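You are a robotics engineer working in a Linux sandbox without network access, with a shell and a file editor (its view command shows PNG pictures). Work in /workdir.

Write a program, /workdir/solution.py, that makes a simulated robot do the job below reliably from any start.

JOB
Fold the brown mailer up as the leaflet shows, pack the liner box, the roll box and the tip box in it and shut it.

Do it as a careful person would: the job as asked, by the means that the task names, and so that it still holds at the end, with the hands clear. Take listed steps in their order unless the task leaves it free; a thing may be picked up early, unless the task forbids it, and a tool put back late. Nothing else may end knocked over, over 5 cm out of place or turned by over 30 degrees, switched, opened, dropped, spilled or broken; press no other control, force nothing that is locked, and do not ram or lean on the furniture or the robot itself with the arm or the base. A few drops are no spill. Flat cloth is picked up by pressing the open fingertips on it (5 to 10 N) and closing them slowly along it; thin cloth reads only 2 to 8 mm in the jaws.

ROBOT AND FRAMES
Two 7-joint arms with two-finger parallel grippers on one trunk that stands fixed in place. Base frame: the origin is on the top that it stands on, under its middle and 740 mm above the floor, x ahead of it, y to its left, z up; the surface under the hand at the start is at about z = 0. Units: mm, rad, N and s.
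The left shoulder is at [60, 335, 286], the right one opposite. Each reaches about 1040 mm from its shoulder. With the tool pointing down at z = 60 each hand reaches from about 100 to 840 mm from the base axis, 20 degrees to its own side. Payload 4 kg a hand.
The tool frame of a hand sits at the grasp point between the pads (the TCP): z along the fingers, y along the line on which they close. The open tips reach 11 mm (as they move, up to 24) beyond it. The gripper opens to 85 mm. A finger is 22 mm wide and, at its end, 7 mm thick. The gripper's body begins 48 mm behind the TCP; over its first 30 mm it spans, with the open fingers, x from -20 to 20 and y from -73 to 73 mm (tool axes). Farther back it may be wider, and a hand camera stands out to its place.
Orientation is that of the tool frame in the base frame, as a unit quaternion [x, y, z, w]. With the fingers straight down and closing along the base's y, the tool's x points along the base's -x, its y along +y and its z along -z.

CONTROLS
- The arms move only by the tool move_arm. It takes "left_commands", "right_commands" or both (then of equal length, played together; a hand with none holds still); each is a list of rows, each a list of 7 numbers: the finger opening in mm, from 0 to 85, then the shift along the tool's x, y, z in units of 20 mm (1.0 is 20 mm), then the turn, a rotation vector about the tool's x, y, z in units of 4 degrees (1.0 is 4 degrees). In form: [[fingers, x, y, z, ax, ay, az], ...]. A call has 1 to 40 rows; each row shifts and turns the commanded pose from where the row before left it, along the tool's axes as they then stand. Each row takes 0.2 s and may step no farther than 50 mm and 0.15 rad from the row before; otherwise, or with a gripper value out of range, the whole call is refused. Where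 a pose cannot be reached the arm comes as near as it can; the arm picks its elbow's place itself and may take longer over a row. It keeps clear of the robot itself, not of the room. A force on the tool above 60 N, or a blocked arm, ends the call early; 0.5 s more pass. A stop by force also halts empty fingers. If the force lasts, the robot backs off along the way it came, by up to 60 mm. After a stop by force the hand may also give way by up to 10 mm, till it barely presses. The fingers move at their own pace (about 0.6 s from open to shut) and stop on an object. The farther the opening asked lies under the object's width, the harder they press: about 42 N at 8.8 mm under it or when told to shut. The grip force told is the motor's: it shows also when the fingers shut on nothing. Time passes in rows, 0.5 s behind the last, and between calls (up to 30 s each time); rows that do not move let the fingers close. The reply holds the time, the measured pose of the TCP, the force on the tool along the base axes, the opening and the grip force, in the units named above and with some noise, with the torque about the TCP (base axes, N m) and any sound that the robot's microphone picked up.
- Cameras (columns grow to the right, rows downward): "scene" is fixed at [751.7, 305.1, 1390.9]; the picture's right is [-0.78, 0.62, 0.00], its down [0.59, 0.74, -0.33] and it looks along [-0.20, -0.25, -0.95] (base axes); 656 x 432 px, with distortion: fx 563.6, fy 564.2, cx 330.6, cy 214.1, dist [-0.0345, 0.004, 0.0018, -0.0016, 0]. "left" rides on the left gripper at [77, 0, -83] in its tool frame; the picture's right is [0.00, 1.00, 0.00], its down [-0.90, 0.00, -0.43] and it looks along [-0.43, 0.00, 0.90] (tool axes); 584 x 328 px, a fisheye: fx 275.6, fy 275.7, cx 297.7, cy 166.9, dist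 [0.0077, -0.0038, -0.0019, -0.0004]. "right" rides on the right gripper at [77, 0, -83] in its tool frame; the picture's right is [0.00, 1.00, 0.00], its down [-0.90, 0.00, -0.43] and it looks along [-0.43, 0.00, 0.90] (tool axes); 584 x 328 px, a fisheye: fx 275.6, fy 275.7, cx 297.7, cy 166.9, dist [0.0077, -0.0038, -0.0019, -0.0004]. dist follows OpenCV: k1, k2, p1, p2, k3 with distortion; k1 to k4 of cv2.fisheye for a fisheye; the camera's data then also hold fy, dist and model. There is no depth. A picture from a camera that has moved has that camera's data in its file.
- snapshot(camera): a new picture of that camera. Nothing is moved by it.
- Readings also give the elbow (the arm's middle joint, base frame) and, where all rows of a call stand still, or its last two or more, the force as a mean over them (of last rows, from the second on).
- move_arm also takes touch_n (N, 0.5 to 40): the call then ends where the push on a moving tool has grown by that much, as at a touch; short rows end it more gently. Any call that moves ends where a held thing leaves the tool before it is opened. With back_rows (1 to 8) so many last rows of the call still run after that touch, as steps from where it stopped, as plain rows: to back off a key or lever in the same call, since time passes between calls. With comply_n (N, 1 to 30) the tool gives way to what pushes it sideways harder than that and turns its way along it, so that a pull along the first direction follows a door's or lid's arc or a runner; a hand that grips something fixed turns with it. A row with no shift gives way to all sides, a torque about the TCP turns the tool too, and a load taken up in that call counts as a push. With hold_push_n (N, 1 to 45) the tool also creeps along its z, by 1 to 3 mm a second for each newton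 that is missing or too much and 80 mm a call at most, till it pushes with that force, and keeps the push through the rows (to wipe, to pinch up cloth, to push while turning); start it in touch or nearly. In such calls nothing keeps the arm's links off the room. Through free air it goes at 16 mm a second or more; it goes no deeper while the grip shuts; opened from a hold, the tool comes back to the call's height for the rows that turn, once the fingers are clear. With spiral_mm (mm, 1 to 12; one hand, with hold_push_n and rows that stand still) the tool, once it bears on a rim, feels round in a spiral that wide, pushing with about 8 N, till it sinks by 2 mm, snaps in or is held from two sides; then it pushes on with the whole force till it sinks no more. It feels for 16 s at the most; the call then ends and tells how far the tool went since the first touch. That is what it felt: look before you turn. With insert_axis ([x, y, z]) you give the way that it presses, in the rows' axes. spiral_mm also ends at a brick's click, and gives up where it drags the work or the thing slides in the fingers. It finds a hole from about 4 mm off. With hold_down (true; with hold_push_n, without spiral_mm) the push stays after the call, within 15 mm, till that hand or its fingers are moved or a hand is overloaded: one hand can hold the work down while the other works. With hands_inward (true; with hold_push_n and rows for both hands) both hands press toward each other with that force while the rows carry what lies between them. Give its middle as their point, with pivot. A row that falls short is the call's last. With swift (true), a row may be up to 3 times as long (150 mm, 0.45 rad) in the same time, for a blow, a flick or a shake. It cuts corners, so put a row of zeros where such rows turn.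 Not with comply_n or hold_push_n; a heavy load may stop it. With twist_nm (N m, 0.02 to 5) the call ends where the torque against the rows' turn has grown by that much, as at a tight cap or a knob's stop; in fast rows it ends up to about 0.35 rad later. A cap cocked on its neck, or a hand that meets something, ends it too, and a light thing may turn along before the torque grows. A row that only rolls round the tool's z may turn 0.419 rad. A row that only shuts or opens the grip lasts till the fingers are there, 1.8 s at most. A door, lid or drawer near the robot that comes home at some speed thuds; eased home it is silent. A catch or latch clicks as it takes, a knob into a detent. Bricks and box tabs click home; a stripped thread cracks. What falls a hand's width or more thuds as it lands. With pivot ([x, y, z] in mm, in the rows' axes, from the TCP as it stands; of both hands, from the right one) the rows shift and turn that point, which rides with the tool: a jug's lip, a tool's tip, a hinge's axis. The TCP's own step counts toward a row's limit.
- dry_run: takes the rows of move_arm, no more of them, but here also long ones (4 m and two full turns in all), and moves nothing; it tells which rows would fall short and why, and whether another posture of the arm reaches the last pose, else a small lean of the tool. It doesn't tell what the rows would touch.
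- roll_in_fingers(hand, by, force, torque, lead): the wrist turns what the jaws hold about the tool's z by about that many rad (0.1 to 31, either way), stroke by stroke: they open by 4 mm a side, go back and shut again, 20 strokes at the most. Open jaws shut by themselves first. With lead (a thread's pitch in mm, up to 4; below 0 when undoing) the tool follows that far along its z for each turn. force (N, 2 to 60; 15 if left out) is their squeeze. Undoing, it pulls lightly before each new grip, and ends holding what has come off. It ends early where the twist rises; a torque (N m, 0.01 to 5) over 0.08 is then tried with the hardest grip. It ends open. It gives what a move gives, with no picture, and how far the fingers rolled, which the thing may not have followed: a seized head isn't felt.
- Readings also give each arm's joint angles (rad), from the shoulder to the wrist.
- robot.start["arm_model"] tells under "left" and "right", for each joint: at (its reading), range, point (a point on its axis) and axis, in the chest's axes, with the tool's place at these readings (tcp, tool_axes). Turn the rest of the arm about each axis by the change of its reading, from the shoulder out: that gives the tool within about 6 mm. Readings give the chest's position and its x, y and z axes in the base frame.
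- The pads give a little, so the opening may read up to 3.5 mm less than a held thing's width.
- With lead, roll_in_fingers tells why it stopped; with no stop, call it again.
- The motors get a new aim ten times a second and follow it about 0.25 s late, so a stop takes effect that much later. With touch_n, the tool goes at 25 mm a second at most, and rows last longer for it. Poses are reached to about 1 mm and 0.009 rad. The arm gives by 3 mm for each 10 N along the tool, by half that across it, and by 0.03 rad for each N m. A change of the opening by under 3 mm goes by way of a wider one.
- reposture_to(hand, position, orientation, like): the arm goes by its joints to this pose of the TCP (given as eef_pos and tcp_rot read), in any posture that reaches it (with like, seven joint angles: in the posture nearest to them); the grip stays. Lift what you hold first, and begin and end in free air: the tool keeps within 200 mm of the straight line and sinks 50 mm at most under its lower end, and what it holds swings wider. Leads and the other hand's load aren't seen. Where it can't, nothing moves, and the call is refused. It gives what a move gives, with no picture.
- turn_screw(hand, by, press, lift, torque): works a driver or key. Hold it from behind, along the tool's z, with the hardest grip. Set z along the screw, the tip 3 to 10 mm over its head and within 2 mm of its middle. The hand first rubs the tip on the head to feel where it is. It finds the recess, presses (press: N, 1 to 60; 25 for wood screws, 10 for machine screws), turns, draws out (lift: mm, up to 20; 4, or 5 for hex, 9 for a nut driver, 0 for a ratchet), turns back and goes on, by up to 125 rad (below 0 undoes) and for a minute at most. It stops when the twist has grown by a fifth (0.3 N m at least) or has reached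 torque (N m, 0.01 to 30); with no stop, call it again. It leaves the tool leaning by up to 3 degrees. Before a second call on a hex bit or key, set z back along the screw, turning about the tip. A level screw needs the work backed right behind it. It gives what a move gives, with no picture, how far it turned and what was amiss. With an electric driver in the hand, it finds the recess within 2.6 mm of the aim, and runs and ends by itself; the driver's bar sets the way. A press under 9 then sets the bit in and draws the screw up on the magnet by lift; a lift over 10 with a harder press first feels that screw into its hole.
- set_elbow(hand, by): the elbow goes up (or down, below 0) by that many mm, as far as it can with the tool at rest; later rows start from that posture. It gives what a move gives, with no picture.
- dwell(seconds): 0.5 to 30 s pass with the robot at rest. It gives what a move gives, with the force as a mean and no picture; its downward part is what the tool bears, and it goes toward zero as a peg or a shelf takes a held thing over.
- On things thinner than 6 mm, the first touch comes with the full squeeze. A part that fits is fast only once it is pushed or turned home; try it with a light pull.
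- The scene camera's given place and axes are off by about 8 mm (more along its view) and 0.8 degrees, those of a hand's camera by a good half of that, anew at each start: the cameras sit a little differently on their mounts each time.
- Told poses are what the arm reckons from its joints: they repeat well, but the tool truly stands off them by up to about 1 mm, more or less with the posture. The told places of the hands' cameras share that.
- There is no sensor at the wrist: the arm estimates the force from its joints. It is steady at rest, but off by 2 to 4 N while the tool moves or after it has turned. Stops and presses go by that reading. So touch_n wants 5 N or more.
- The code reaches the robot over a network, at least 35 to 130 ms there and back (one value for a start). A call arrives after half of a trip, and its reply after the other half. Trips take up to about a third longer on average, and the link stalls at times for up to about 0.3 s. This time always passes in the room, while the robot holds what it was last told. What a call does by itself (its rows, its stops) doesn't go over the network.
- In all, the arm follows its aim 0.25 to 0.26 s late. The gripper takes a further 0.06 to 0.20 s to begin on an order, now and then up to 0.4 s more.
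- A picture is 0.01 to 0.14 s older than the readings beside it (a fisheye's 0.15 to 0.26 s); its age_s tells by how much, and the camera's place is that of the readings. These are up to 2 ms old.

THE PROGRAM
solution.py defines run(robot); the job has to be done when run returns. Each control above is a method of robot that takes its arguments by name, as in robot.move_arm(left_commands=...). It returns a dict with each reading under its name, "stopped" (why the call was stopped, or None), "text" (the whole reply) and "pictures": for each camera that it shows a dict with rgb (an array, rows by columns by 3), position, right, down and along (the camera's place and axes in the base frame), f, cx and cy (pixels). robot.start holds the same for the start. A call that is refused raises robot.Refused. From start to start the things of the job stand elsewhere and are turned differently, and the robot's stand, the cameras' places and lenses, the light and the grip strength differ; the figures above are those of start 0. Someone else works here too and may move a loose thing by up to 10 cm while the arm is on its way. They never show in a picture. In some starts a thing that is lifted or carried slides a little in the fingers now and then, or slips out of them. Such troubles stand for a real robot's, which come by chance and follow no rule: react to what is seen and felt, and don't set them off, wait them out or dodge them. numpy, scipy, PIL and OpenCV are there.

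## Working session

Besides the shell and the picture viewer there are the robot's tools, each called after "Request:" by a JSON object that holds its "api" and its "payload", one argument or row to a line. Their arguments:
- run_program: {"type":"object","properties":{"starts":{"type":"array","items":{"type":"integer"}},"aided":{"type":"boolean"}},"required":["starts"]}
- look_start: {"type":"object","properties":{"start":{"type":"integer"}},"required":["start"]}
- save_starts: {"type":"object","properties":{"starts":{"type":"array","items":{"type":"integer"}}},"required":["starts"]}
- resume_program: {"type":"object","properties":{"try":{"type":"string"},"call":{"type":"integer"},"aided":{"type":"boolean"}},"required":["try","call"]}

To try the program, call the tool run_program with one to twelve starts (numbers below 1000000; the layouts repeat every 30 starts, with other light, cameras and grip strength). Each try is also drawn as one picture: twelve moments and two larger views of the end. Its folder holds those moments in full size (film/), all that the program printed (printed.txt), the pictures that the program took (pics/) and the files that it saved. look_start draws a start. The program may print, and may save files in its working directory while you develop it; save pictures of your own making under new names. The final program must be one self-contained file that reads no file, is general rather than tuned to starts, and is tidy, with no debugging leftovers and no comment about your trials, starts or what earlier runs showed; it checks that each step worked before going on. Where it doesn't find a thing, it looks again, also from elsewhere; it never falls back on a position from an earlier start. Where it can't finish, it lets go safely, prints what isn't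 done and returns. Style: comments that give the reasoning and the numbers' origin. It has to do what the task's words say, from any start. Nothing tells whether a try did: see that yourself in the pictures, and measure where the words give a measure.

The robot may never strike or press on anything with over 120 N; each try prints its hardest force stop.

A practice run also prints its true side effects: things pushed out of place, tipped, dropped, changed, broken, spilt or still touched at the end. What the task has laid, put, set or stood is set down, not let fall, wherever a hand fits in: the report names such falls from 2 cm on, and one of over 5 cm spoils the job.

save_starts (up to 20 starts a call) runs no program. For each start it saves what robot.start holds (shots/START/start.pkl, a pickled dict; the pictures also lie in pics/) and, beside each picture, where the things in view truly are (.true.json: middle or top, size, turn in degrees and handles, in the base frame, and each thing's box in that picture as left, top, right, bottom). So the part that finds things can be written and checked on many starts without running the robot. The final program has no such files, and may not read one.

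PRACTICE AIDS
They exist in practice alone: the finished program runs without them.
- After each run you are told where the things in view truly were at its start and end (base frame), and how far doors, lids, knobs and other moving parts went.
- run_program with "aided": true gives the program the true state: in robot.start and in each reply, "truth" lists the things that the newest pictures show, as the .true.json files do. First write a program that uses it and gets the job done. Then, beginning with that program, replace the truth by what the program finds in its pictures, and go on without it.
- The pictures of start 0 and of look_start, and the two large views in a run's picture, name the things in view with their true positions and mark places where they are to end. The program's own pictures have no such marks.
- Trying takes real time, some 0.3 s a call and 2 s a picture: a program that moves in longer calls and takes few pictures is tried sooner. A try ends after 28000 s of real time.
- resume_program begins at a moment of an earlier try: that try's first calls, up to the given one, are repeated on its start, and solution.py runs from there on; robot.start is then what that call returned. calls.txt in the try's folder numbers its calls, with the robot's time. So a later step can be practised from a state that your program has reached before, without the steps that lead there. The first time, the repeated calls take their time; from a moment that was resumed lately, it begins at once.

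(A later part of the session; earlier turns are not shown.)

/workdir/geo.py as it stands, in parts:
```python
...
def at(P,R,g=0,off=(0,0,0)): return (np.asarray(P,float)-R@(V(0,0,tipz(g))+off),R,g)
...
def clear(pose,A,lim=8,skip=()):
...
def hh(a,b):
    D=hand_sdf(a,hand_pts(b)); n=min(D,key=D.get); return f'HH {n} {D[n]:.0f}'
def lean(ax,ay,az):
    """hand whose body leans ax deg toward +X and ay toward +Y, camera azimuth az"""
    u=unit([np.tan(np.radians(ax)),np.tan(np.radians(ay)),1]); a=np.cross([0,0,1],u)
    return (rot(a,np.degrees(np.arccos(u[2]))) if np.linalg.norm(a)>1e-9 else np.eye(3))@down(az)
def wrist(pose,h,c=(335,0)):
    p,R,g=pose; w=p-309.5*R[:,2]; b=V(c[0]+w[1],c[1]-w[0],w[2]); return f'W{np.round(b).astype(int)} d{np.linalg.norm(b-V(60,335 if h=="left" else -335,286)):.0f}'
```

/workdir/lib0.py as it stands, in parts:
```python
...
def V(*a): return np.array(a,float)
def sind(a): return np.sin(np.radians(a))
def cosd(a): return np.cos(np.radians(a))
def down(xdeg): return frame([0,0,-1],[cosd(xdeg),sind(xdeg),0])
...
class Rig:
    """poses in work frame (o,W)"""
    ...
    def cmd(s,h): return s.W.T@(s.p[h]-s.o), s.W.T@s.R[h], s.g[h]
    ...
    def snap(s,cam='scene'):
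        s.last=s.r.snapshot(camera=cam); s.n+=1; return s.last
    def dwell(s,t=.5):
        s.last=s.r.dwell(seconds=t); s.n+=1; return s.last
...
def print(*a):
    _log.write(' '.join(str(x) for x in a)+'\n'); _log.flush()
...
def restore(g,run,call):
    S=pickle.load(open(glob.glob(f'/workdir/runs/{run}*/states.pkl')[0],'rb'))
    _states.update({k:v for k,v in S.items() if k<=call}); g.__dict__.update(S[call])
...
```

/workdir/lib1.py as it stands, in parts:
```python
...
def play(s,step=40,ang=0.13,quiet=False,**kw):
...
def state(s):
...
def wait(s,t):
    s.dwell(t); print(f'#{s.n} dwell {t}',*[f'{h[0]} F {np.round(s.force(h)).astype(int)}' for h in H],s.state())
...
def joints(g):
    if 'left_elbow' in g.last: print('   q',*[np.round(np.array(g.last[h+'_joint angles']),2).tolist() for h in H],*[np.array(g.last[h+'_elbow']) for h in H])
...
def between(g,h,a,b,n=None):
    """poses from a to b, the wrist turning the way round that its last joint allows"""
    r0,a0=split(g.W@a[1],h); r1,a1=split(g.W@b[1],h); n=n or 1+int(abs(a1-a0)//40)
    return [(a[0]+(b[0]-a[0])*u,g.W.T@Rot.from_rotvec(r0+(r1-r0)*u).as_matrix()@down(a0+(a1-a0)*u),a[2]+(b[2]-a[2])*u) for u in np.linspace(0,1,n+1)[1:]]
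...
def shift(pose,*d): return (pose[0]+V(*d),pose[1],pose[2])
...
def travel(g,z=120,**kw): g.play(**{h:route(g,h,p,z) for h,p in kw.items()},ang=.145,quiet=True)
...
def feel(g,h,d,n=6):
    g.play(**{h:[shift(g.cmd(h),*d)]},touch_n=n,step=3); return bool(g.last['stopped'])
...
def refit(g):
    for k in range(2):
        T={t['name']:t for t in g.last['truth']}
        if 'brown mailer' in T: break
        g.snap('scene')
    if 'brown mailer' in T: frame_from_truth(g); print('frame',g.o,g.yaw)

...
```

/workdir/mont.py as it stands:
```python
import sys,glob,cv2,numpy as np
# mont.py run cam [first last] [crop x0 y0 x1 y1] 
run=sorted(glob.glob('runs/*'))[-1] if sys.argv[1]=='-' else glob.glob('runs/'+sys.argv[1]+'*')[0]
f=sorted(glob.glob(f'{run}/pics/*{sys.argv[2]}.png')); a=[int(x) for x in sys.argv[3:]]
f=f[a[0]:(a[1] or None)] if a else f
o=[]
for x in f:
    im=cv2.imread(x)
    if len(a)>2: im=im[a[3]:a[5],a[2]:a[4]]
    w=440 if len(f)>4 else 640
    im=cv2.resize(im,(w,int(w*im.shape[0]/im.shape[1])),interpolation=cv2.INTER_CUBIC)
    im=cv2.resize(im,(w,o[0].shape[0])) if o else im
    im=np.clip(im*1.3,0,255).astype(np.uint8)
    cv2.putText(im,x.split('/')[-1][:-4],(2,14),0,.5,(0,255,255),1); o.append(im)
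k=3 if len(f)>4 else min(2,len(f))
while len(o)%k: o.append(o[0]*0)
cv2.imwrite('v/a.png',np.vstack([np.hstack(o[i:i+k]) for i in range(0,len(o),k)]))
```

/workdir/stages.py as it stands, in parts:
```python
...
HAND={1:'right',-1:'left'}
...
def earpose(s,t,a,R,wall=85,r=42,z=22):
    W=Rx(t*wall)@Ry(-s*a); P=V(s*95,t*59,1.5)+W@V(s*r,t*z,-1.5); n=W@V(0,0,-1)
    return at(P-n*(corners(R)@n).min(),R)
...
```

View /workdir/runs/023_start27/film.png

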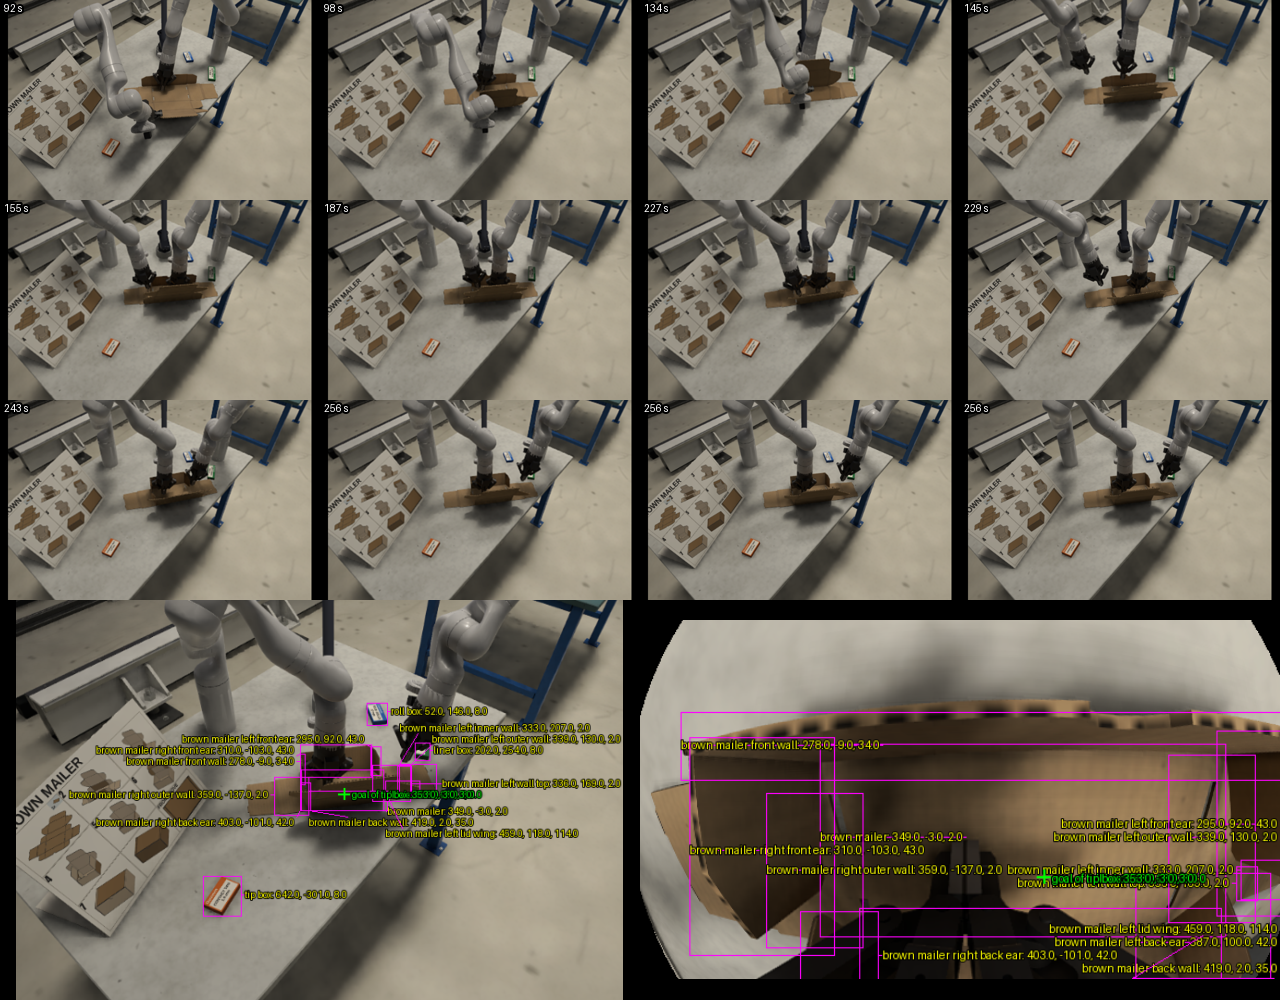

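```bash
cd /workdir && cat >> stages.py <<'EOF'
def SP(s,x,z,tilt,gap=0):
    "outer corner of the inner finger at (x,z)"
    return at((s*x,0,z),lean(s*tilt,0,-90),gap,(0,s*(gap/2+7),0))
def AB(s,A,B):
    d=V(*A)-V(*B); gap=float(np.linalg.norm(d)); m=(V(*A)+V(*B))/2
    return at((s*m[0],0,m[1]),lean(s*np.degrees(np.arctan2(-d[1],d[0])),0,-90),gap)
def side1(g,s):
    h=HAND[s]; P=lambda *a:SP(s,*a)
    travel(g,110,**{h:P(256,6,0)})
    feel(g,h,(0,0,-12)); z=g.cmd(h)[0][2]-24.2; g.play(**{h:[shift(g.cmd(h),0,0,.3)]},quiet=True)
    feel(g,h,(-s*16,0,0)); x=s*g.cmd(h)[0][0]-7; print('edge',x,z)
    def A(a,r,n=-1.2): return P(x-73+r*cosd(a)-n*sind(a),z+1.5+r*sind(a)+n*cosd(a),0)
    g.play(**{h:[A(0,65)]*3},step=3)
    g.play(**{h:[A(a,65) for a in range(4,29,8)]}); g.play(**{h:[A(a,65) for a in range(36,69,8)]})
    g.play(**{h:[A(68,85),P(240,70,10),P(262,30,25),P(260,8,35)]},step=15); g.snap('scene'); print(g.state())
    g.play(**{h:[P(200,11,35),P(185,20,35)]},step=15)
    C=lambda a,r:P(98.3+r*cosd(a),1.5+r*sind(a),35)
    g.play(**{h:[C(25,90),C(38,92),C(50,95)]},step=15)
    g.play(**{h:[C(62,98),C(74,102),C(85,105)]},step=15); g.snap('scene'); print(g.state())
def side2(g,s):
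    h=HAND[s]; P=lambda *a:SP(s,*a)
    g.play(**{h:[P(107,106,35,x) for x in range(10,71,10)]+[P(107,106,35,70)]*2})
    g.play(**{h:[P(90,110,35,70),P(72,110,35,70),AB(s,(117,65),(60,105))]},step=10); g.snap('scene'); print(g.state())
    g.play(**{h:[AB(s,(112,58),(53,92)),AB(s,(107,52),(49,79)),AB(s,(104,46),(49,66))]}); g.snap('scene'); print(g.state())
    g.play(**{h:[AB(s,(102,42),(53,55)),AB(s,(101,38),(60,45)),AB(s,(101,35),(69,38))]}); g.snap('scene'); print(g.state())
    g.play(**{h:[AB(s,(100.5,33),(78,33)),AB(s,(100.5,32),(84,32)),AB(s,(100.5,32),(84,32))]})
    g.play(**{h:[AB(s,(98,32),(92,32))]*4})
    g.play(**{h:[AB(s,(110,32),(80,32))]*3})
    g.play(**{h:[AB(s,(110,110),(80,110))]}); g.snap('scene'); print(g.state())
EOF
cat > solution.py <<'EOF'
exec(open('/workdir/stages.py').read())
def run(robot):
    g=Rig(robot); restore(g,'023',68); refit(g); g.ang={}; print(g.state())
    side1(g,-1); side2(g,-1)
EOF
python3 - <<'EOF'
exec(open('geo.py').read())
def SP(s,x,z,tilt,gap=0): return at((s*x,0,z),lean(s*tilt,0,-90),gap,(0,s*(gap/2+7),0))
def AB(s,A,B):
    d=V(*A)-V(*B); gap=float(np.linalg.norm(d)); m=(V(*A)+V(*B))/2
    return at((s*m[0],0,m[1]),lean(s*np.degrees(np.arctan2(-d[1],d[0])),0,-90),gap)
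s=-1; Hd=at((36,0,2),down(-90))
for p in [SP(s,256,6,0),SP(s,260,8,35),SP(s,107,106,35,70),AB(s,(117,65),(60,105)),AB(s,(104,46),(49,66)),AB(s,(101,38),(60,45)),AB(s,(101,35),(69,38)),AB(s,(100.5,33),(78,33)),AB(s,(98,32),(92,32))]:
    print(round(p[2]),hh(p,Hd),wrist(p,'left'),clear(p,{'FW':80,'BW':80,'lid':-15,'FE':90,'BE':90},skip=('LOW','LIW','LWT')))
EOF
```

```text
0 HH link 175 W[335 263 340] d289 
0 HH link 237 W[335 457 277] d301 
70 HH back 80 W[335 328 348] d282 
70 HH back 27 W[335 275 351] d289 
59 HH link 13 W[335 189 364] d321 LFE:pad 8, LBE:pad 8
42 HH link 7 W[335 136 368] d349 LFE:pad 5, LBE:pad 5
32 HH link 6 W[335 116 367] d361 LFE:pad 5, LBE:pad 5
22 HH link 2 W[335  89 366] d377 LFE:pad 4, LBE:pad 4
6 HH link 8 W[335  95 366] d374 LFE:pad 1, LBE:pad 1
```

Request:
{"api": "resume_program", "payload": {
  "try": "023_start27",
  "call": 68,
  "aided": true
}}

```text
start 27: the program ran to its end; ended at 288 s after 25 calls; force stops 0; side effects: parcel is still touched; parcel left inner is still touched; picture: runs/024_start27/film.png
truly, at the start (base frame, mm): brown mailer middle [315.0, -7.0, 2.0], turned -126.0 degrees; liner box middle [215.0, 253.0, 8.0], turned -14.0 degrees; brown mailer inside top [318.0, -10.0, 3.0], turned -126.0 degrees; roll box middle [52.0, 146.0, 8.0], turned 5.0 degrees; tip box middle [642.0, -301.0, 8.0], turned 150.0 degrees; brown mailer tuck flap middle [539.0, -169.0, 2.0], turned to -0.0 degrees (shut 90.0, open 0.0); brown mailer right lid wing middle [400.0, -209.0, 2.0], turned to 0.0 degrees (shut 90.0, open 0.0); brown mailer lid middle [467.0, -117.0, 2.0], turned to -0.0 degrees (shut 90.0, open 0.0); brown mailer left inner wall middle [438.0, 164.0, 2.0], turned to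 -0.0 degrees (shut 90.0, open 0.0); brown mailer left wall top middle [416.0, 133.0, 2.0], turned to -0.0 degrees (shut 90.0, open 0.0); brown mailer left outer wall middle [393.0, 101.0, 2.0], turned to -0.0 degrees (shut 90.0, open 0.0); brown mailer left front ear middle [310.0, 146.0, 2.0], turned to -0.0 degrees (shut 90.0, open 0.0); brown mailer left back ear middle [461.0, 37.0, 2.0], turned to 0.0 degrees (shut 90.0, open 0.0); brown mailer right back ear middle [319.0, -160.0, 2.0], turned to 0.0 degrees (shut 90.0, open 0.0); brown mailer back wall middle [391.0, -63.0, 2.0], turned to -0.0 degrees (shut 90.0, open 0.0); brown mailer left lid wing middle [533.0, -25.0, 2.0], turned to 0.0 degrees (shut 90.0, open 0.0)
truly, at the end (base frame, mm): brown mailer middle [347.0, 7.0, 2.0], turned -85.0 degrees; liner box middle [202.0, 254.0, 8.0], turned -17.0 degrees; brown mailer inside top [351.0, 7.0, 3.0], turned -85.0 degrees; roll box middle [52.0, 146.0, 8.0], turned 5.0 degrees; tip box middle [642.0, -301.0, 8.0], turned 150.0 degrees; brown mailer left inner wall middle [338.0, 124.0, 86.0], turned to 77.0 degrees (shut 90.0, open 0.0); brown mailer right front ear middle [309.0, -93.0, 43.0], turned to 86.5 degrees (shut 90.0, open 0.0); brown mailer front wall middle [276.0, 1.0, 34.0], turned to 69.3 degrees (shut 90.0, open 0.0); brown mailer right back ear middle [401.0, -91.0, 42.0], turned to 74.8 degrees (shut 90.0, open 0.0); brown mailer left wall top middle [336.0, 149.0, 61.0], turned to 11.5 degrees (shut 90.0, open 0.0); brown mailer back wall middle [418.0, 12.0, 35.0], turned to 70.6 degrees (shut 90.0, open 0.0); brown mailer left back ear middle [385.0, 110.0, 42.0], turned to 77.8 degrees (shut 90.0, open 0.0); brown mailer left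 front ear middle [293.0, 102.0, 43.0], turned to 80.8 degrees (shut 90.0, open 0.0); brown mailer right outer wall middle [358.0, -127.0, 2.0], turned to 0.6 degrees (shut 90.0, open 0.0); brown mailer left outer wall middle [338.0, 126.0, 30.0], turned to 52.2 degrees (shut 90.0, open 0.0); brown mailer left lid wing middle [458.0, 128.0, 112.0], turned to -15.2 degrees (shut 90.0, open 0.0)
truly, parts that move: brown mailer tuck flap turns from 90 (shut) to 0 (open) degrees: -0 at the start, -0.6 to -0 on the way, -0.6 at the end; brown mailer right lid wing turns from 90 (shut) to 0 (open) degrees: 0 at the start, -5.8 to 8.6 on the way, 8.6 at the end; brown mailer lid turns from 90 (shut) to 0 (open) degrees: -0 at the start, -24.7 to -0 on the way, -14.5 at the end; brown mailer left inner wall turns from 90 (shut) to 0 (open) degrees: -0 at the start, -0.1 to 117 on the way, 77 at the end; brown mailer left wall top turns from 90 (shut) to 0 (open) degrees: -0 at the start, -0.1 to 12.2 on the way, 11.5 at the end; brown mailer left outer wall turns from 90 (shut) to 0 (open) degrees: -0 at the start, -0.1 to 90.2 on the way, 52.2 at the end; brown mailer left front ear turns from 90 (shut) to 0 (open) degrees: -0 at the start, -0.9 to 157.9 on the way, 80.8 at the end; brown mailer left back ear turns from 90 (shut) to 0 (open) degrees: 0 at the start, -1 to 151.5 on the way, 77.8 at the end
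```

```bash
cd /workdir && ./lg && python3 mont.py - scene 0 0 250 100 520 300
```

```text
frame [349. -3. 0.] -86.0
| BW 71 FW 69 LBE 78 LFE 81 LLW -15 RBE 75 RFE 87 
 TEXT stopped in row 5 (left hand): touch
#70 L tip [-263.1 0.1 -0.4] err [-0. 0. 5.6] F [-1 -2 0] (r F [6 1 30]) | lid -13 
 TEXT stopped in row 6 (left hand): touch
#72 L tip [-250.8 0. -0.2] err [-3.7 -0.1 -0.1] F [-2 0 -1] (r F [5 1 30]) | 
edge 243.71150726050422 -0.40000000000000213
#73 L tip [-249.3 0. -0.2] err [-6.2 0.1 -0.1] F [-13 2 0] (r F [5 1 30]) | 
#74 L tip [-241.8 -0.2 31.6] err [-5.7 -0.2 1.] F [-14 2 5] (r F [5 1 30]) | LIW 14 LWT 12 
#75 L tip [-204.3 -0. 64.7] err [-1. 0. 3.8] F [-5 -2 11] (r F [5 1 30]) | LIW 66 LWT 4 
#76 L tip [-264.4 -0.1 3.7] err [1.3 -0.2 -0.3] F [1 0 -1] (r F [6 1 30]) | LIW 29 LWT 0 
| 
#78 L tip [-189.8 -0. 17.5] err [0.7 -0.1 1.4] F [-2 0 6] (r F [5 1 30]) | LIW 69 LWT 7 
#79 L tip [-164.8 0.2 70.5] err [0.2 0.1 0.2] F [0 -1 -2] (r F [5 1 30]) | LIW 50 LOW 36 
#80 L tip [-112.4 0.5 102.8] err [0.7 0.4 0.7] F [-2 0 -1] (r F [5 1 30]) | LBE 81 LIW 47 LOW 68 
| 
#82 L tip [-141.4 -0.1 82.4] err [-0. -0.1 0.3] F [0 0 2] gap 70.4 0.5 (r F [5 1 30]) | LBE 78 LIW 57 LOW 62 
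#83 L tip [-87.7 0.6 85.6] err [0.8 0.6 0.4] F [-1 -1 0] gap 70.4 0.6 (r F [5 1 30]) | LBE 90 LFE 90 LIW 51 LOW 90 
| 
#85 L tip [-75.6 0.7 56.6] err [0.8 0.6 0.5] F [1 -1 1] gap 58.9 0.3 (r F [4 0 30]) | LIW 92 
| 
#87 L tip [-80.2 0.6 44.8] err [4.3 0.6 7.3] F [6 -3 13] gap 40.0 26.0 (r F [4 0 30]) | LIW 117 
| RLW 9 
#89 L tip [-81.1 0.8 44.3] err [10.2 0.7 10.3] F [11 -5 18] gap 38.8 34.7 (r F [4 0 30]) | LIW 113 
#90 L tip [-82.1 1.1 44.2] err [12. 1. 9.9] F [15 -2 18] gap 38.8 34.3 (r F [3 0 29]) | 
#91 L tip [-82.4 1.2 44.2] err [11.8 1. 11.2] F [15 -3 20] gap 38.8 34.2 (r F [3 0 29]) | M [-2 0 2] y0 t0 
 TEXT stopped in row 2 (left hand): the held thing left the tool; the commanded pose is now the measured one
#92 L tip [-94.7 0.6 100.4] err [-0. 0.4 -9.5] F [1 -1 0] gap 28.8 0.1 (r F [-3 -1 30]) | M [-10 -1 2] y1 t0 LBE 78 LFE 81 LIW 78 LOW 53 
| M [-10 -1 2] y1 t0 
```

```bash
cd /workdir
cat > solution.py <<'EOF'
exec(open('/workdir/stages.py').read())
def run(robot):
    g=Rig(robot); restore(g,'023',68); refit(g); g.ang={}; print(g.state())
    F=lambda y,z=50:at((-70,y,z),lean(-5,-5,-90),0,(-11,0,0))
    travel(g,110,left=F(-95)); g.play(left=[F(-58.5)]*3,step=10); g.snap('scene'); print(g.state())
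    g.play(left=[F(-90),F(-90,110)],step=10); g.snap('scene'); print(g.state())
    N=lambda x,y,z,l=40:at((x,y,z),lean(-5,l,-90),0,(11,0,0))
    N=lambda x,y,z,l=40:at((x,y,z),lean(-5,l,-180),0,(0,0,0))
    g.play(left=[shift(g.cmd('left'),-170,60,0)]); travel(g,110,left=N(-240,220,110)); g.play(left=[N(-60,230,110)]); joints(g)
    g.play(left=[N(-60,110,110)],step=15); g.snap('scene'); print(g.state())
    g.play(left=[N(-60,75,110)]*3,step=10); g.snap('scene'); print(g.state())
    g.play(left=[N(-60,200,110),N(-240,200,110)],step=20); g.snap('scene'); print(g.state())
    g.play(left=between(g,'left',g.cmd('left'),SP(-1,256,110,0)),quiet=True)
    side1(g,-1); side2(g,-1)
EOF
```

```text
(no output)
```

Request:
{"api": "resume_program", "payload": {
  "try": "023_start27",
  "call": 68,
  "aided": true
}}

```text
start 27: the program ran to its end; ended at 323 s after 41 calls; force stops 0; side effects: parcel is still touched; parcel left inner is still touched; picture: runs/025_start27/film.png
truly, at the start (base frame, mm): brown mailer middle [315.0, -7.0, 2.0], turned -126.0 degrees; liner box middle [215.0, 253.0, 8.0], turned -14.0 degrees; brown mailer inside top [318.0, -10.0, 3.0], turned -126.0 degrees; roll box middle [52.0, 146.0, 8.0], turned 5.0 degrees; tip box middle [642.0, -301.0, 8.0], turned 150.0 degrees; brown mailer tuck flap middle [539.0, -169.0, 2.0], turned to -0.0 degrees (shut 90.0, open 0.0); brown mailer right lid wing middle [400.0, -209.0, 2.0], turned to 0.0 degrees (shut 90.0, open 0.0); brown mailer lid middle [467.0, -117.0, 2.0], turned to -0.0 degrees (shut 90.0, open 0.0); brown mailer left inner wall middle [438.0, 164.0, 2.0], turned to -0.0 degrees (shut 90.0, open 0.0); brown mailer left wall top middle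 [416.0, 133.0, 2.0], turned to -0.0 degrees (shut 90.0, open 0.0); brown mailer left outer wall middle [393.0, 101.0, 2.0], turned to -0.0 degrees (shut 90.0, open 0.0); brown mailer left front ear middle [310.0, 146.0, 2.0], turned to -0.0 degrees (shut 90.0, open 0.0); brown mailer left back ear middle [461.0, 37.0, 2.0], turned to 0.0 degrees (shut 90.0, open 0.0); brown mailer right back ear middle [319.0, -160.0, 2.0], turned to 0.0 degrees (shut 90.0, open 0.0); brown mailer back wall middle [391.0, -63.0, 2.0], turned to -0.0 degrees (shut 90.0, open 0.0); brown mailer left lid wing middle [533.0, -25.0, 2.0], turned to 0.0 degrees (shut 90.0, open 0.0)
truly, at the end (base frame, mm): brown mailer middle [356.0, 0.0, 2.0], turned -96.0 degrees; liner box middle [202.0, 254.0, 8.0], turned -17.0 degrees; brown mailer inside top [360.0, 0.0, 3.0], turned -96.0 degrees; roll box middle [52.0, 146.0, 8.0], turned 5.0 degrees; tip box middle [642.0, -301.0, 8.0], turned 150.0 degrees; brown mailer left inner wall middle [368.0, 118.0, 81.0], turned to 80.9 degrees (shut 90.0, open 0.0); brown mailer front wall middle [291.0, 7.0, 36.0], turned to 79.9 degrees (shut 90.0, open 0.0); brown mailer right front ear middle [307.0, -92.0, 40.0], turned to 86.5 degrees (shut 90.0, open 0.0); brown mailer left front ear middle [327.0, 103.0, 40.0], turned to 80.8 degrees (shut 90.0, open 0.0); brown mailer left wall top middle [371.0, 146.0, 58.0], turned to 16.3 degrees (shut 90.0, open 0.0); brown mailer right back ear middle [388.0, -106.0, 41.0], turned to 74.8 degrees (shut 90.0, open 0.0); brown mailer back wall middle [424.0, -7.0, 36.0], turned to 74.1 degrees (shut 90.0, open 0.0); brown mailer left outer wall middle [369.0, 121.0, 28.0], turned to 48.8 degrees (shut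 90.0, open 0.0); brown mailer left back ear middle [410.0, 95.0, 41.0], turned to 77.8 degrees (shut 90.0, open 0.0); brown mailer right outer wall middle [342.0, -133.0, 2.0], turned to 0.4 degrees (shut 90.0, open 0.0); brown mailer left lid wing middle [475.0, 101.0, 119.0], turned to -10.9 degrees (shut 90.0, open 0.0)
truly, parts that move: brown mailer tuck flap turns from 90 (shut) to 0 (open) degrees: -0 at the start, -1.3 to -0 on the way, -1.3 at the end; brown mailer right lid wing turns from 90 (shut) to 0 (open) degrees: 0 at the start, 0 to 8.6 on the way, 8.6 at the end; brown mailer lid turns from 90 (shut) to 0 (open) degrees: -0 at the start, -25.6 to 6.6 on the way, -8 at the end; brown mailer left inner wall turns from 90 (shut) to 0 (open) degrees: -0 at the start, -0.1 to 119.7 on the way, 80.9 at the end; brown mailer left wall top turns from 90 (shut) to 0 (open) degrees: -0 at the start, -0.3 to 31 on the way, 16.3 at the end; brown mailer left outer wall turns from 90 (shut) to 0 (open) degrees: -0 at the start, -0.1 to 90.2 on the way, 48.8 at the end; brown mailer left front ear turns from 90 (shut) to 0 (open) degrees: -0 at the start, -0 to 89.8 on the way, 80.8 at the end; brown mailer left back ear turns from 90 (shut) to 0 (open) degrees: 0 at the start, 0 to 90.5 on the way, 77.8 at the end
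```

```bash
cd /workdir && ./lg | sed -E 's/\(r F[^)]*\)//'
```

```text
frame [349. -3. 0.] -86.0
| BW 71 FW 69 LBE 78 LFE 81 LLW -15 RBE 75 RFE 87 
#70 L tip [-69.7 -69.8 48.6] err [0.3 -0.3 -0.5] F [0 -2 2]  | FW 92 lid -13 
| RLW 9 
#72 L tip [-69.1 -99.9 108.7] err [0.9 1.1 -0.4] F [-2 1 1]  | FW 84 
| 
#74 L tip [-239.6 -41.3 108.] err [0.3 -0.3 -1.1] F [0 0 2]  | 
 TEXT left hand out of reach, approached as far as the arm can: row 1 (row 1: joint 6 at its end (1 is at the shoulder); short by 23.0 mm and 0.017 rad)
#76 L tip [-225.7 222.1 110.4] err [-165.8 -8.1 0.6] F [0 1 0] RESYNC  | 
 q [0.03, 1.24, -0.2, 0.52, -0.03, 2.05, -1.81] [0.2, 0.94, -0.96, 1.97, 1.08, 0.87, 1.39] [458.1 323. 422.] [393.1 -271.9 537.1]
#77 L tip [-68.2 115.9 115.3] err [-8.5 5.9 5.3] F [-15 8 10]  | M [6 8 2] y-10 t0 BW 92 LLW -11 lid -26 
| M [6 8 2] y-10 t0 
#79 L tip [-60.4 76.1 110.8] err [-0.3 1. 0.9] F [1 3 1]  | M [6 8 2] y-10 t0 lid 7 
| M [6 8 2] y-10 t0 
 TEXT left hand out of reach, approached as far as the arm can: row 7 (row 7: joint 6 at its end (1 is at the shoulder); short by 12.0 mm and 0.0 rad)
#81 L tip [-60.9 187.6 110.2] err [178.9 -12.6 0.3] F [0 -1 1] RESYNC  | M [6 8 2] y-10 t0 BW 78 lid -8 
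| M [6 8 2] y-10 t0 
 TEXT stopped in row 4 (left hand): touch
#86 L tip [-263.7 1.7 -0.4] err [-0.8 1.7 5.6] F [0 2 3]  | M [4 7 2] y-10 t0 
 TEXT stopped in row 6 (left hand): touch
#88 L tip [-251.6 0.7 -0.1] err [-3.7 -1. 0.] F [-1 -3 -2]  | M [4 7 2] y-10 t0 
edge 244.56048537411718 -0.40000000000000213
#89 L tip [-250.2 0.5 -0.2] err [-6.3 0.4 -0.1] F [-13 0 0]  | M [4 7 2] y-10 t0 
#90 L tip [-242.5 -1.5 31.4] err [-5.7 -1.6 0.8] F [-10 -4 2]  | M [4 7 2] y-10 t0 LIW 14 LWT 13 
#91 L tip [-208. -3.6 63.9] err [-3.8 -3.6 3.] F [-7 -9 8]  | M [6 8 2] y-11 t0 LIW 61 LWT 6 
#92 L tip [-264. 0.9 4.2] err [1.5 1. 0.1] F [3 -1 -1]  | M [6 9 2] y-12 t0 LIW 27 LWT -0 
| M [6 9 2] y-12 t0 
#94 L tip [-190.6 -0.3 17.3] err [0. -0.2 1.2] F [-2 -1 1]  | M [6 9 2] y-12 t0 LIW 67 LWT 9 
#95 L tip [-164.8 -0.9 70.7] err [0.2 -0.7 0.4] F [0 -1 -2]  | M [6 9 2] y-12 t0 LIW 48 LOW 38 LWT 7 
#96 L tip [-113.2 -0.6 102.7] err [-0.1 -0.4 0.6] F [0 -2 -2]  | M [6 9 2] y-12 t0 BW 75 FW 81 LBE 82 LFE 85 LIW 46 LOW 68 
| M [6 9 2] y-12 t0 
#98 L tip [-141.1 -1.3 83.] err [0.3 -1.2 0.9] F [1 -1 0] gap 70.4 0.5  | M [6 9 2] y-12 t0 LBE 80 LIW 55 LOW 64 
#99 L tip [-88.2 -0.4 86.2] err [0.3 -0.4 1.] F [1 0 -2] gap 70.4 0.1  | M [6 9 2] y-12 t0 BW 73 LBE 90 LFE 90 LIW 50 LOW 90 
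| M [6 9 2] y-12 t0 
#101 L tip [-75.8 -0.5 58.] err [0.4 -0.7 1.8] F [0 -3 0] gap 58.9 0.7  | M [6 9 2] y-12 t0 LIW 93 LWT 12 
| M [6 9 2] y-12 t0 
#103 L tip [-81.4 0.2 45.6] err [3.3 -0.1 8.4] F [5 2 15] gap 37.5 17.6  | M [6 9 2] y-12 t0 LIW 120 LWT 18 
| M [6 9 2] y-12 t0 
#105 L tip [-82.8 0.6 44.2] err [8.8 0.3 10.6] F [13 2 16] gap 35.3 37.4  | M [6 9 2] y-12 t0 LIW 117 LWT 27 
#106 L tip [-84.6 0.1 43.9] err [9.8 -0.1 10.1] F [15 0 17] gap 34.4 35.1  | M [4 8 2] y-11 t0 LIW 115 LWT 30 
#107 L tip [-84.7 0.1 44.] err [9.5 -0.2 11.4] F [14 -1 20] gap 35.3 15.5  | M [4 8 2] y-11 t0 LIW 113 LWT 31 
 TEXT stopped in row 2 (left hand): the held thing left the tool; the commanded pose is now the measured one
#108 L tip [-95.4 -1.3 93.] err [-0.6 -1.4 -17.] F [1 -1 -1] gap 30.1 0.2  | M [-3 7 2] y-10 t0 LBE 78 LFE 81 LIW 81 LOW 49 LWT 16 
| M [-3 7 2] y-10 t0 
```

```bash
cd /workdir
cat > solution.py <<'EOF'
exec(open('/workdir/stages.py').read())
def run(robot):
    g=Rig(robot); restore(g,'023',47)
    P=lambda a:earpose(1,-1,a,lean(12,0,-90))
    for n in (2,4,8):
        for k in range(n): g.dwell(30)
        g.play(right=[P(130),P(110),P(90),P(70)],step=15); g.ang={}; g.snap('right'); print(g.state()); g.wait(30)
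        g.play(right=[P(90),P(110),P(130),P(152)],step=15)
EOF
```

```text
(no output)
```

Request:
{"api": "resume_program", "payload": {
  "try": "023_start27",
  "call": 47,
  "aided": true
}}

```text
start 27: the program ran to its end; ended at 719 s after 26 calls; force stops 0; side effects: parcel is still touched; parcel right front ear is still touched; picture: runs/026_start27/film.png
truly, at the start (base frame, mm): brown mailer middle [315.0, -7.0, 2.0], turned -126.0 degrees; liner box middle [215.0, 253.0, 8.0], turned -14.0 degrees; brown mailer inside top [318.0, -10.0, 3.0], turned -126.0 degrees; roll box middle [52.0, 146.0, 8.0], turned 5.0 degrees; tip box middle [642.0, -301.0, 8.0], turned 150.0 degrees; brown mailer tuck flap middle [539.0, -169.0, 2.0], turned to -0.0 degrees (shut 90.0, open 0.0); brown mailer right lid wing middle [400.0, -209.0, 2.0], turned to 0.0 degrees (shut 90.0, open 0.0); brown mailer lid middle [467.0, -117.0, 2.0], turned to -0.0 degrees (shut 90.0, open 0.0); brown mailer left inner wall middle [438.0, 164.0, 2.0], turned to -0.0 degrees (shut 90.0, open 0.0); brown mailer left wall top middle [416.0, 133.0, 2.0], turned to -0.0 degrees (shut 90.0, open 0.0); brown mailer left outer wall middle [393.0, 101.0, 2.0], turned to -0.0 degrees (shut 90.0, open 0.0); brown mailer left front ear middle [310.0, 146.0, 2.0], turned to -0.0 degrees (shut 90.0, open 0.0); brown mailer left back ear middle [461.0, 37.0, 2.0], turned to 0.0 degrees (shut 90.0, open 0.0); brown mailer right back ear middle [319.0, -160.0, 2.0], turned to 0.0 degrees (shut 90.0, open 0.0); brown mailer back wall middle [391.0, -63.0, 2.0], turned to -0.0 degrees (shut 90.0, open 0.0); brown mailer left lid wing middle [533.0, -25.0, 2.0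], turned to 0.0 degrees (shut 90.0, open 0.0)
truly, at the end (base frame, mm): brown mailer middle [339.0, -4.0, 2.0], turned -89.0 degrees; liner box middle [215.0, 253.0, 8.0], turned -14.0 degrees; brown mailer inside top [343.0, -4.0, 3.0], turned -89.0 degrees; roll box middle [52.0, 146.0, 8.0], turned 5.0 degrees; tip box middle [642.0, -301.0, 8.0], turned 150.0 degrees; brown mailer right front ear middle [287.0, -78.0, 38.0], turned to 146.9 degrees (shut 90.0, open 0.0); brown mailer front wall middle [271.0, -6.0, 36.0], turned to 75.3 degrees (shut 90.0, open 0.0); brown mailer back wall middle [407.0, -2.0, 36.0], turned to 75.8 degrees (shut 90.0, open 0.0); brown mailer right outer wall middle [342.0, -138.0, 2.0], turned to 0.0 degrees (shut 90.0, open 0.0); brown mailer left outer wall middle [336.0, 130.0, 2.0], turned to 0.1 degrees (shut 90.0, open 0.0); brown mailer left front ear middle [268.0, 116.0, 34.0], turned to -0.5 degrees (shut 90.0, open 0.0); brown mailer left back ear middle [404.0, 119.0, 35.0], turned to -0.6 degrees (shut 90.0, open 0.0); brown mailer right back ear middle [410.0, -124.0, 35.0], turned to -0.6 degrees (shut 90.0, open 0.0); brown mailer right wall top middle [343.0, -177.0, 2.0], turned to -0.0 degrees (shut 90.0, open 0.0); brown mailer left wall top middle [335.0, 169.0, 2.0], turned to -0.1 degrees (shut 90.0, open 0.0); brown mailer lid middle [445.0, -1.0, 120.0], turned to -16.8 degrees (shut 90.0, open 0.0)
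truly, parts that move: brown mailer tuck flap turns from 90 (shut) to 0 (open) degrees: -0 at the start, -0.6 to -0 on the way, -0.6 at the end; brown mailer right lid wing turns from 90 (shut) to 0 (open) degrees: 0 at the start, 0 to 1.1 on the way, 1.1 at the end; brown mailer lid turns from 90 (shut) to 0 (open) degrees: -0 at the start, -16.8 to -0 on the way, -16.8 at the end; brown mailer left inner wall turns from 90 (shut) to 0 (open) degrees: -0 at the start, -0 to -0 on the way, -0 at the end; brown mailer left wall top turns from 90 (shut) to 0 (open) degrees: -0 at the start, -0.1 to -0 on the way, -0.1 at the end; brown mailer left outer wall turns from 90 (shut) to 0 (open) degrees: -0 at the start, -0 to 0.1 on the way, 0.1 at the end; brown mailer left front ear turns from 90 (shut) to 0 (open) degrees: -0 at the start, -0.9 to -0 on the way, -0.5 at the end; brown mailer left back ear turns from 90 (shut) to 0 (open) degrees: 0 at the start, -1 to 0 on the way, -0.6 at the end
```

```bash
cd /workdir && ./lg | sed -E 's/\([lr] F[^)]*\)//'
```

```text
#50  R tip [124.4 -27. 27.6] err [0.4 -0. 1.2] F [-5 0 -7] | FW 78 RFE 88 
| BW 76 FW 78 RFE 88 
#52 dwell 30 l F [-3 -3 28] r F [-4 -1 -6] | 
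#53  R tip [65.3 -27.2 28.] err [-0.1 0.4 1.7] F [-3 -1 -4] | lid -17 RFE 146 
#58  R tip [124.6 -26.6 27.9] err [0.6 0.4 1.5] F [-4 0 -4] | M [1 2 2] y0 t0 FW 77 RFE 88 
| M [1 2 2] y0 t0 BW 76 FW 77 RFE 88 
#60 dwell 30 l F [-2 -1 31] r F [-5 0 -4] | M [2 2 2] y-1 t0 
#61  R tip [65.4 -27.1 27.4] err [0. 0.5 1.1] F [-2 0 -4] | M [2 2 2] y-1 t0 lid -17 RFE 146 
#70  R tip [124.2 -27. 27.7] err [0.2 -0.1 1.3] F [-4 -2 -4] | M [2 2 2] y-1 t0 RFE 88 
| M [2 2 2] y-1 t0 BW 76 FW 76 RFE 88 
#72 dwell 30 l F [-2 0 30] r F [-3 -1 -4] | M [2 2 2] y-1 t0 
#73  R tip [64.8 -27.7 27.4] err [-0.6 -0.1 1.1] F [-1 0 -4] | M [2 2 2] y-1 t0 lid -17 RFE 147 
```

```bash
cd /workdir; for r in 020 021 022; do cat runs/${r}*/log.txt | sed -E 's/ +/ /g; s/\[ /[/g; s/ \]/]/g; s/\([lr] F[^)]*\)//' | grep -v TEXT | tail -14; done
```

```text
frame [336. -4. 0.] -90.0
#8 R tip [-9.2 11.8 5.7] err [0.8 -0.1 -6.5] F [8 -1 41] | 
#9 L tip [-29.9 -150.1 -0.3] err [0.1 -0.2 5.7] F [0 0 0]  | 
#11 L tip [-30.7 -140.2 0.1] err [-0.8 -6. 0.1] F [1 -1 -1]  | 
edge -129.2 -0.3000000000000007
#12 L tip [-32.1 -137. 0.] err [-1.9 -7.5 0.] F [-1 -13 1]  | M [-1 4 2] y-1 t0 
#13 L tip [-32.3 -131. 27.8] err [-2.1 -7.4 -0.7] F [0 -15 2]  | M [-1 4 2] y-1 t0 FW 23 
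#14 L tip [-32. -107.7 57.6] err [-1.8 -6.8 4.2] F [-2 -13 13]  | M [-1 4 2] y-1 t0 FW 54 
#15 L tip [-29.2 -152.9 10.] err [1. 0.1 -0.2] F [2 -1 1]  | M [-1 4 2] y-1 t0 FW 23 
#16 L tip [-29.3 -25.3 33.9] err [0.9 -0.7 2.8] F [1 -5 6]  | M [-1 4 2] y-1 t0 FW 139 LFE -9 RFE -9 
#17 dwell 30 l F [0 -4 6] r F [6 4 38] | M [-2 4 2] y-1 t0 
#18 L tip [-28.8 -119. 85.3] err [1.3 -0.2 0.4] F [1 0 2]  | M [-2 4 2] y-1 t0 FW 83 LFE -1 RFE -1 
#19 R tip [-9. 30.9 58.8] err [0.4 -1.1 -16.7] F [1 4 2] RESYNC | M [-2 4 2] y-1 t0 
frame [340. -2. 0.] -91.0
frame [340. -2. 0.] -91.0
#21 L tip [45.3 -19.5 4.9] err [0.2 0.4 -5.1] F [-9 -4 40]  | 
 q [1.15, 0.66, 0.12, 2.14, 0.89, 0.09, 1.2] [0.37, 0.92, -0.02, 1.36, 0.02, 0.87, -0.73] [170.1 96.1 617.9] [373. -214.1 543.]
#22  R tip [108.5 251.7 -0.6] err [-0.9 0.2 5.4] F [1 0 0] | 
#24  R tip [106.4 243.8 -0.1] err [3.1 7. 0.2] F [0 1 0] | 
edge [103. 233.3 -0.1]
#25  R tip [106.5 243.6 2.2] err [2.5 7.2 2.3] F [3 10 -1] | 
#26  R tip [106.5 238.8 37.8] err [2.5 8.2 3.8] F [1 12 -1] | BW 7 lid 9 RLW 6 
#27  R tip [106.6 215. 71.5] err [2.5 5.7 4.1] F [4 8 2] | BW -0 lid 42 RLW 10 
#28  R tip [105.8 254.4 7.7] err [0.3 -0.8 -0.3] F [-1 1 -1] | lid 12 RLW 1 
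| 
#30  R tip [105. 212.1 73.2] err [-0.3 0.3 0.6] F [0 3 -3] | BW 12 lid 31 RLW 3 
#31  R tip [104.5 161.9 115.9] err [-0.5 0.4 1.] F [0 4 -1] | BW 26 lid 46 RLW 4 
| 
#32  R tip [49.1 161.3 111.3] err [-0.4 0.5 -0.1] F [2 4 -2] | M [-1 -1 2] y3 t0 BW 28 lid 43 RLW 1 
#33  R tip [44.4 137.7 27.6] err [-0. 2.8 2.2] F [0 9 0] | M [-1 -1 2] y3 t0 BW 22 lid 54 
#34  R tip [44.9 95.5 42.] err [0.4 0.5 -0.7] F [-1 6 -3] | M [-1 -3 2] y3 t0 BW 61 lid 26 
#35  R tip [46. 42.2 43.8] err [1.4 3.2 1.6] F [3 9 0] | M [0 -3 2] y3 t0 BW 119 lid -13 
#36  R tip [46.5 28.9 33.7] err [2. 5.9 6.8] F [3 12 10] | M [0 -3 2] y3 t0 BW 137 lid -45 RBE -4 
| M [0 -3 2] y3 t0 
#38 dwell 30 l F [-8 -6 40] r F [4 11 8] | M [0 -3 2] y3 t0 lid -48 RBE -6 
#39  R tip [44.7 134. 78.5] err [0. 0.1 -0.1] F [0 2 -2] | M [0 -3 2] y3 t0 BW 78 lid -17 RBE -1 
#40 L tip [44.8 -19.1 87.9] err [-0.4 0.3 -17.] F [-2 0 3] RESYNC | M [0 -3 2] y3 t0 
frame [337. -2. 0.] -88.0
| 
```

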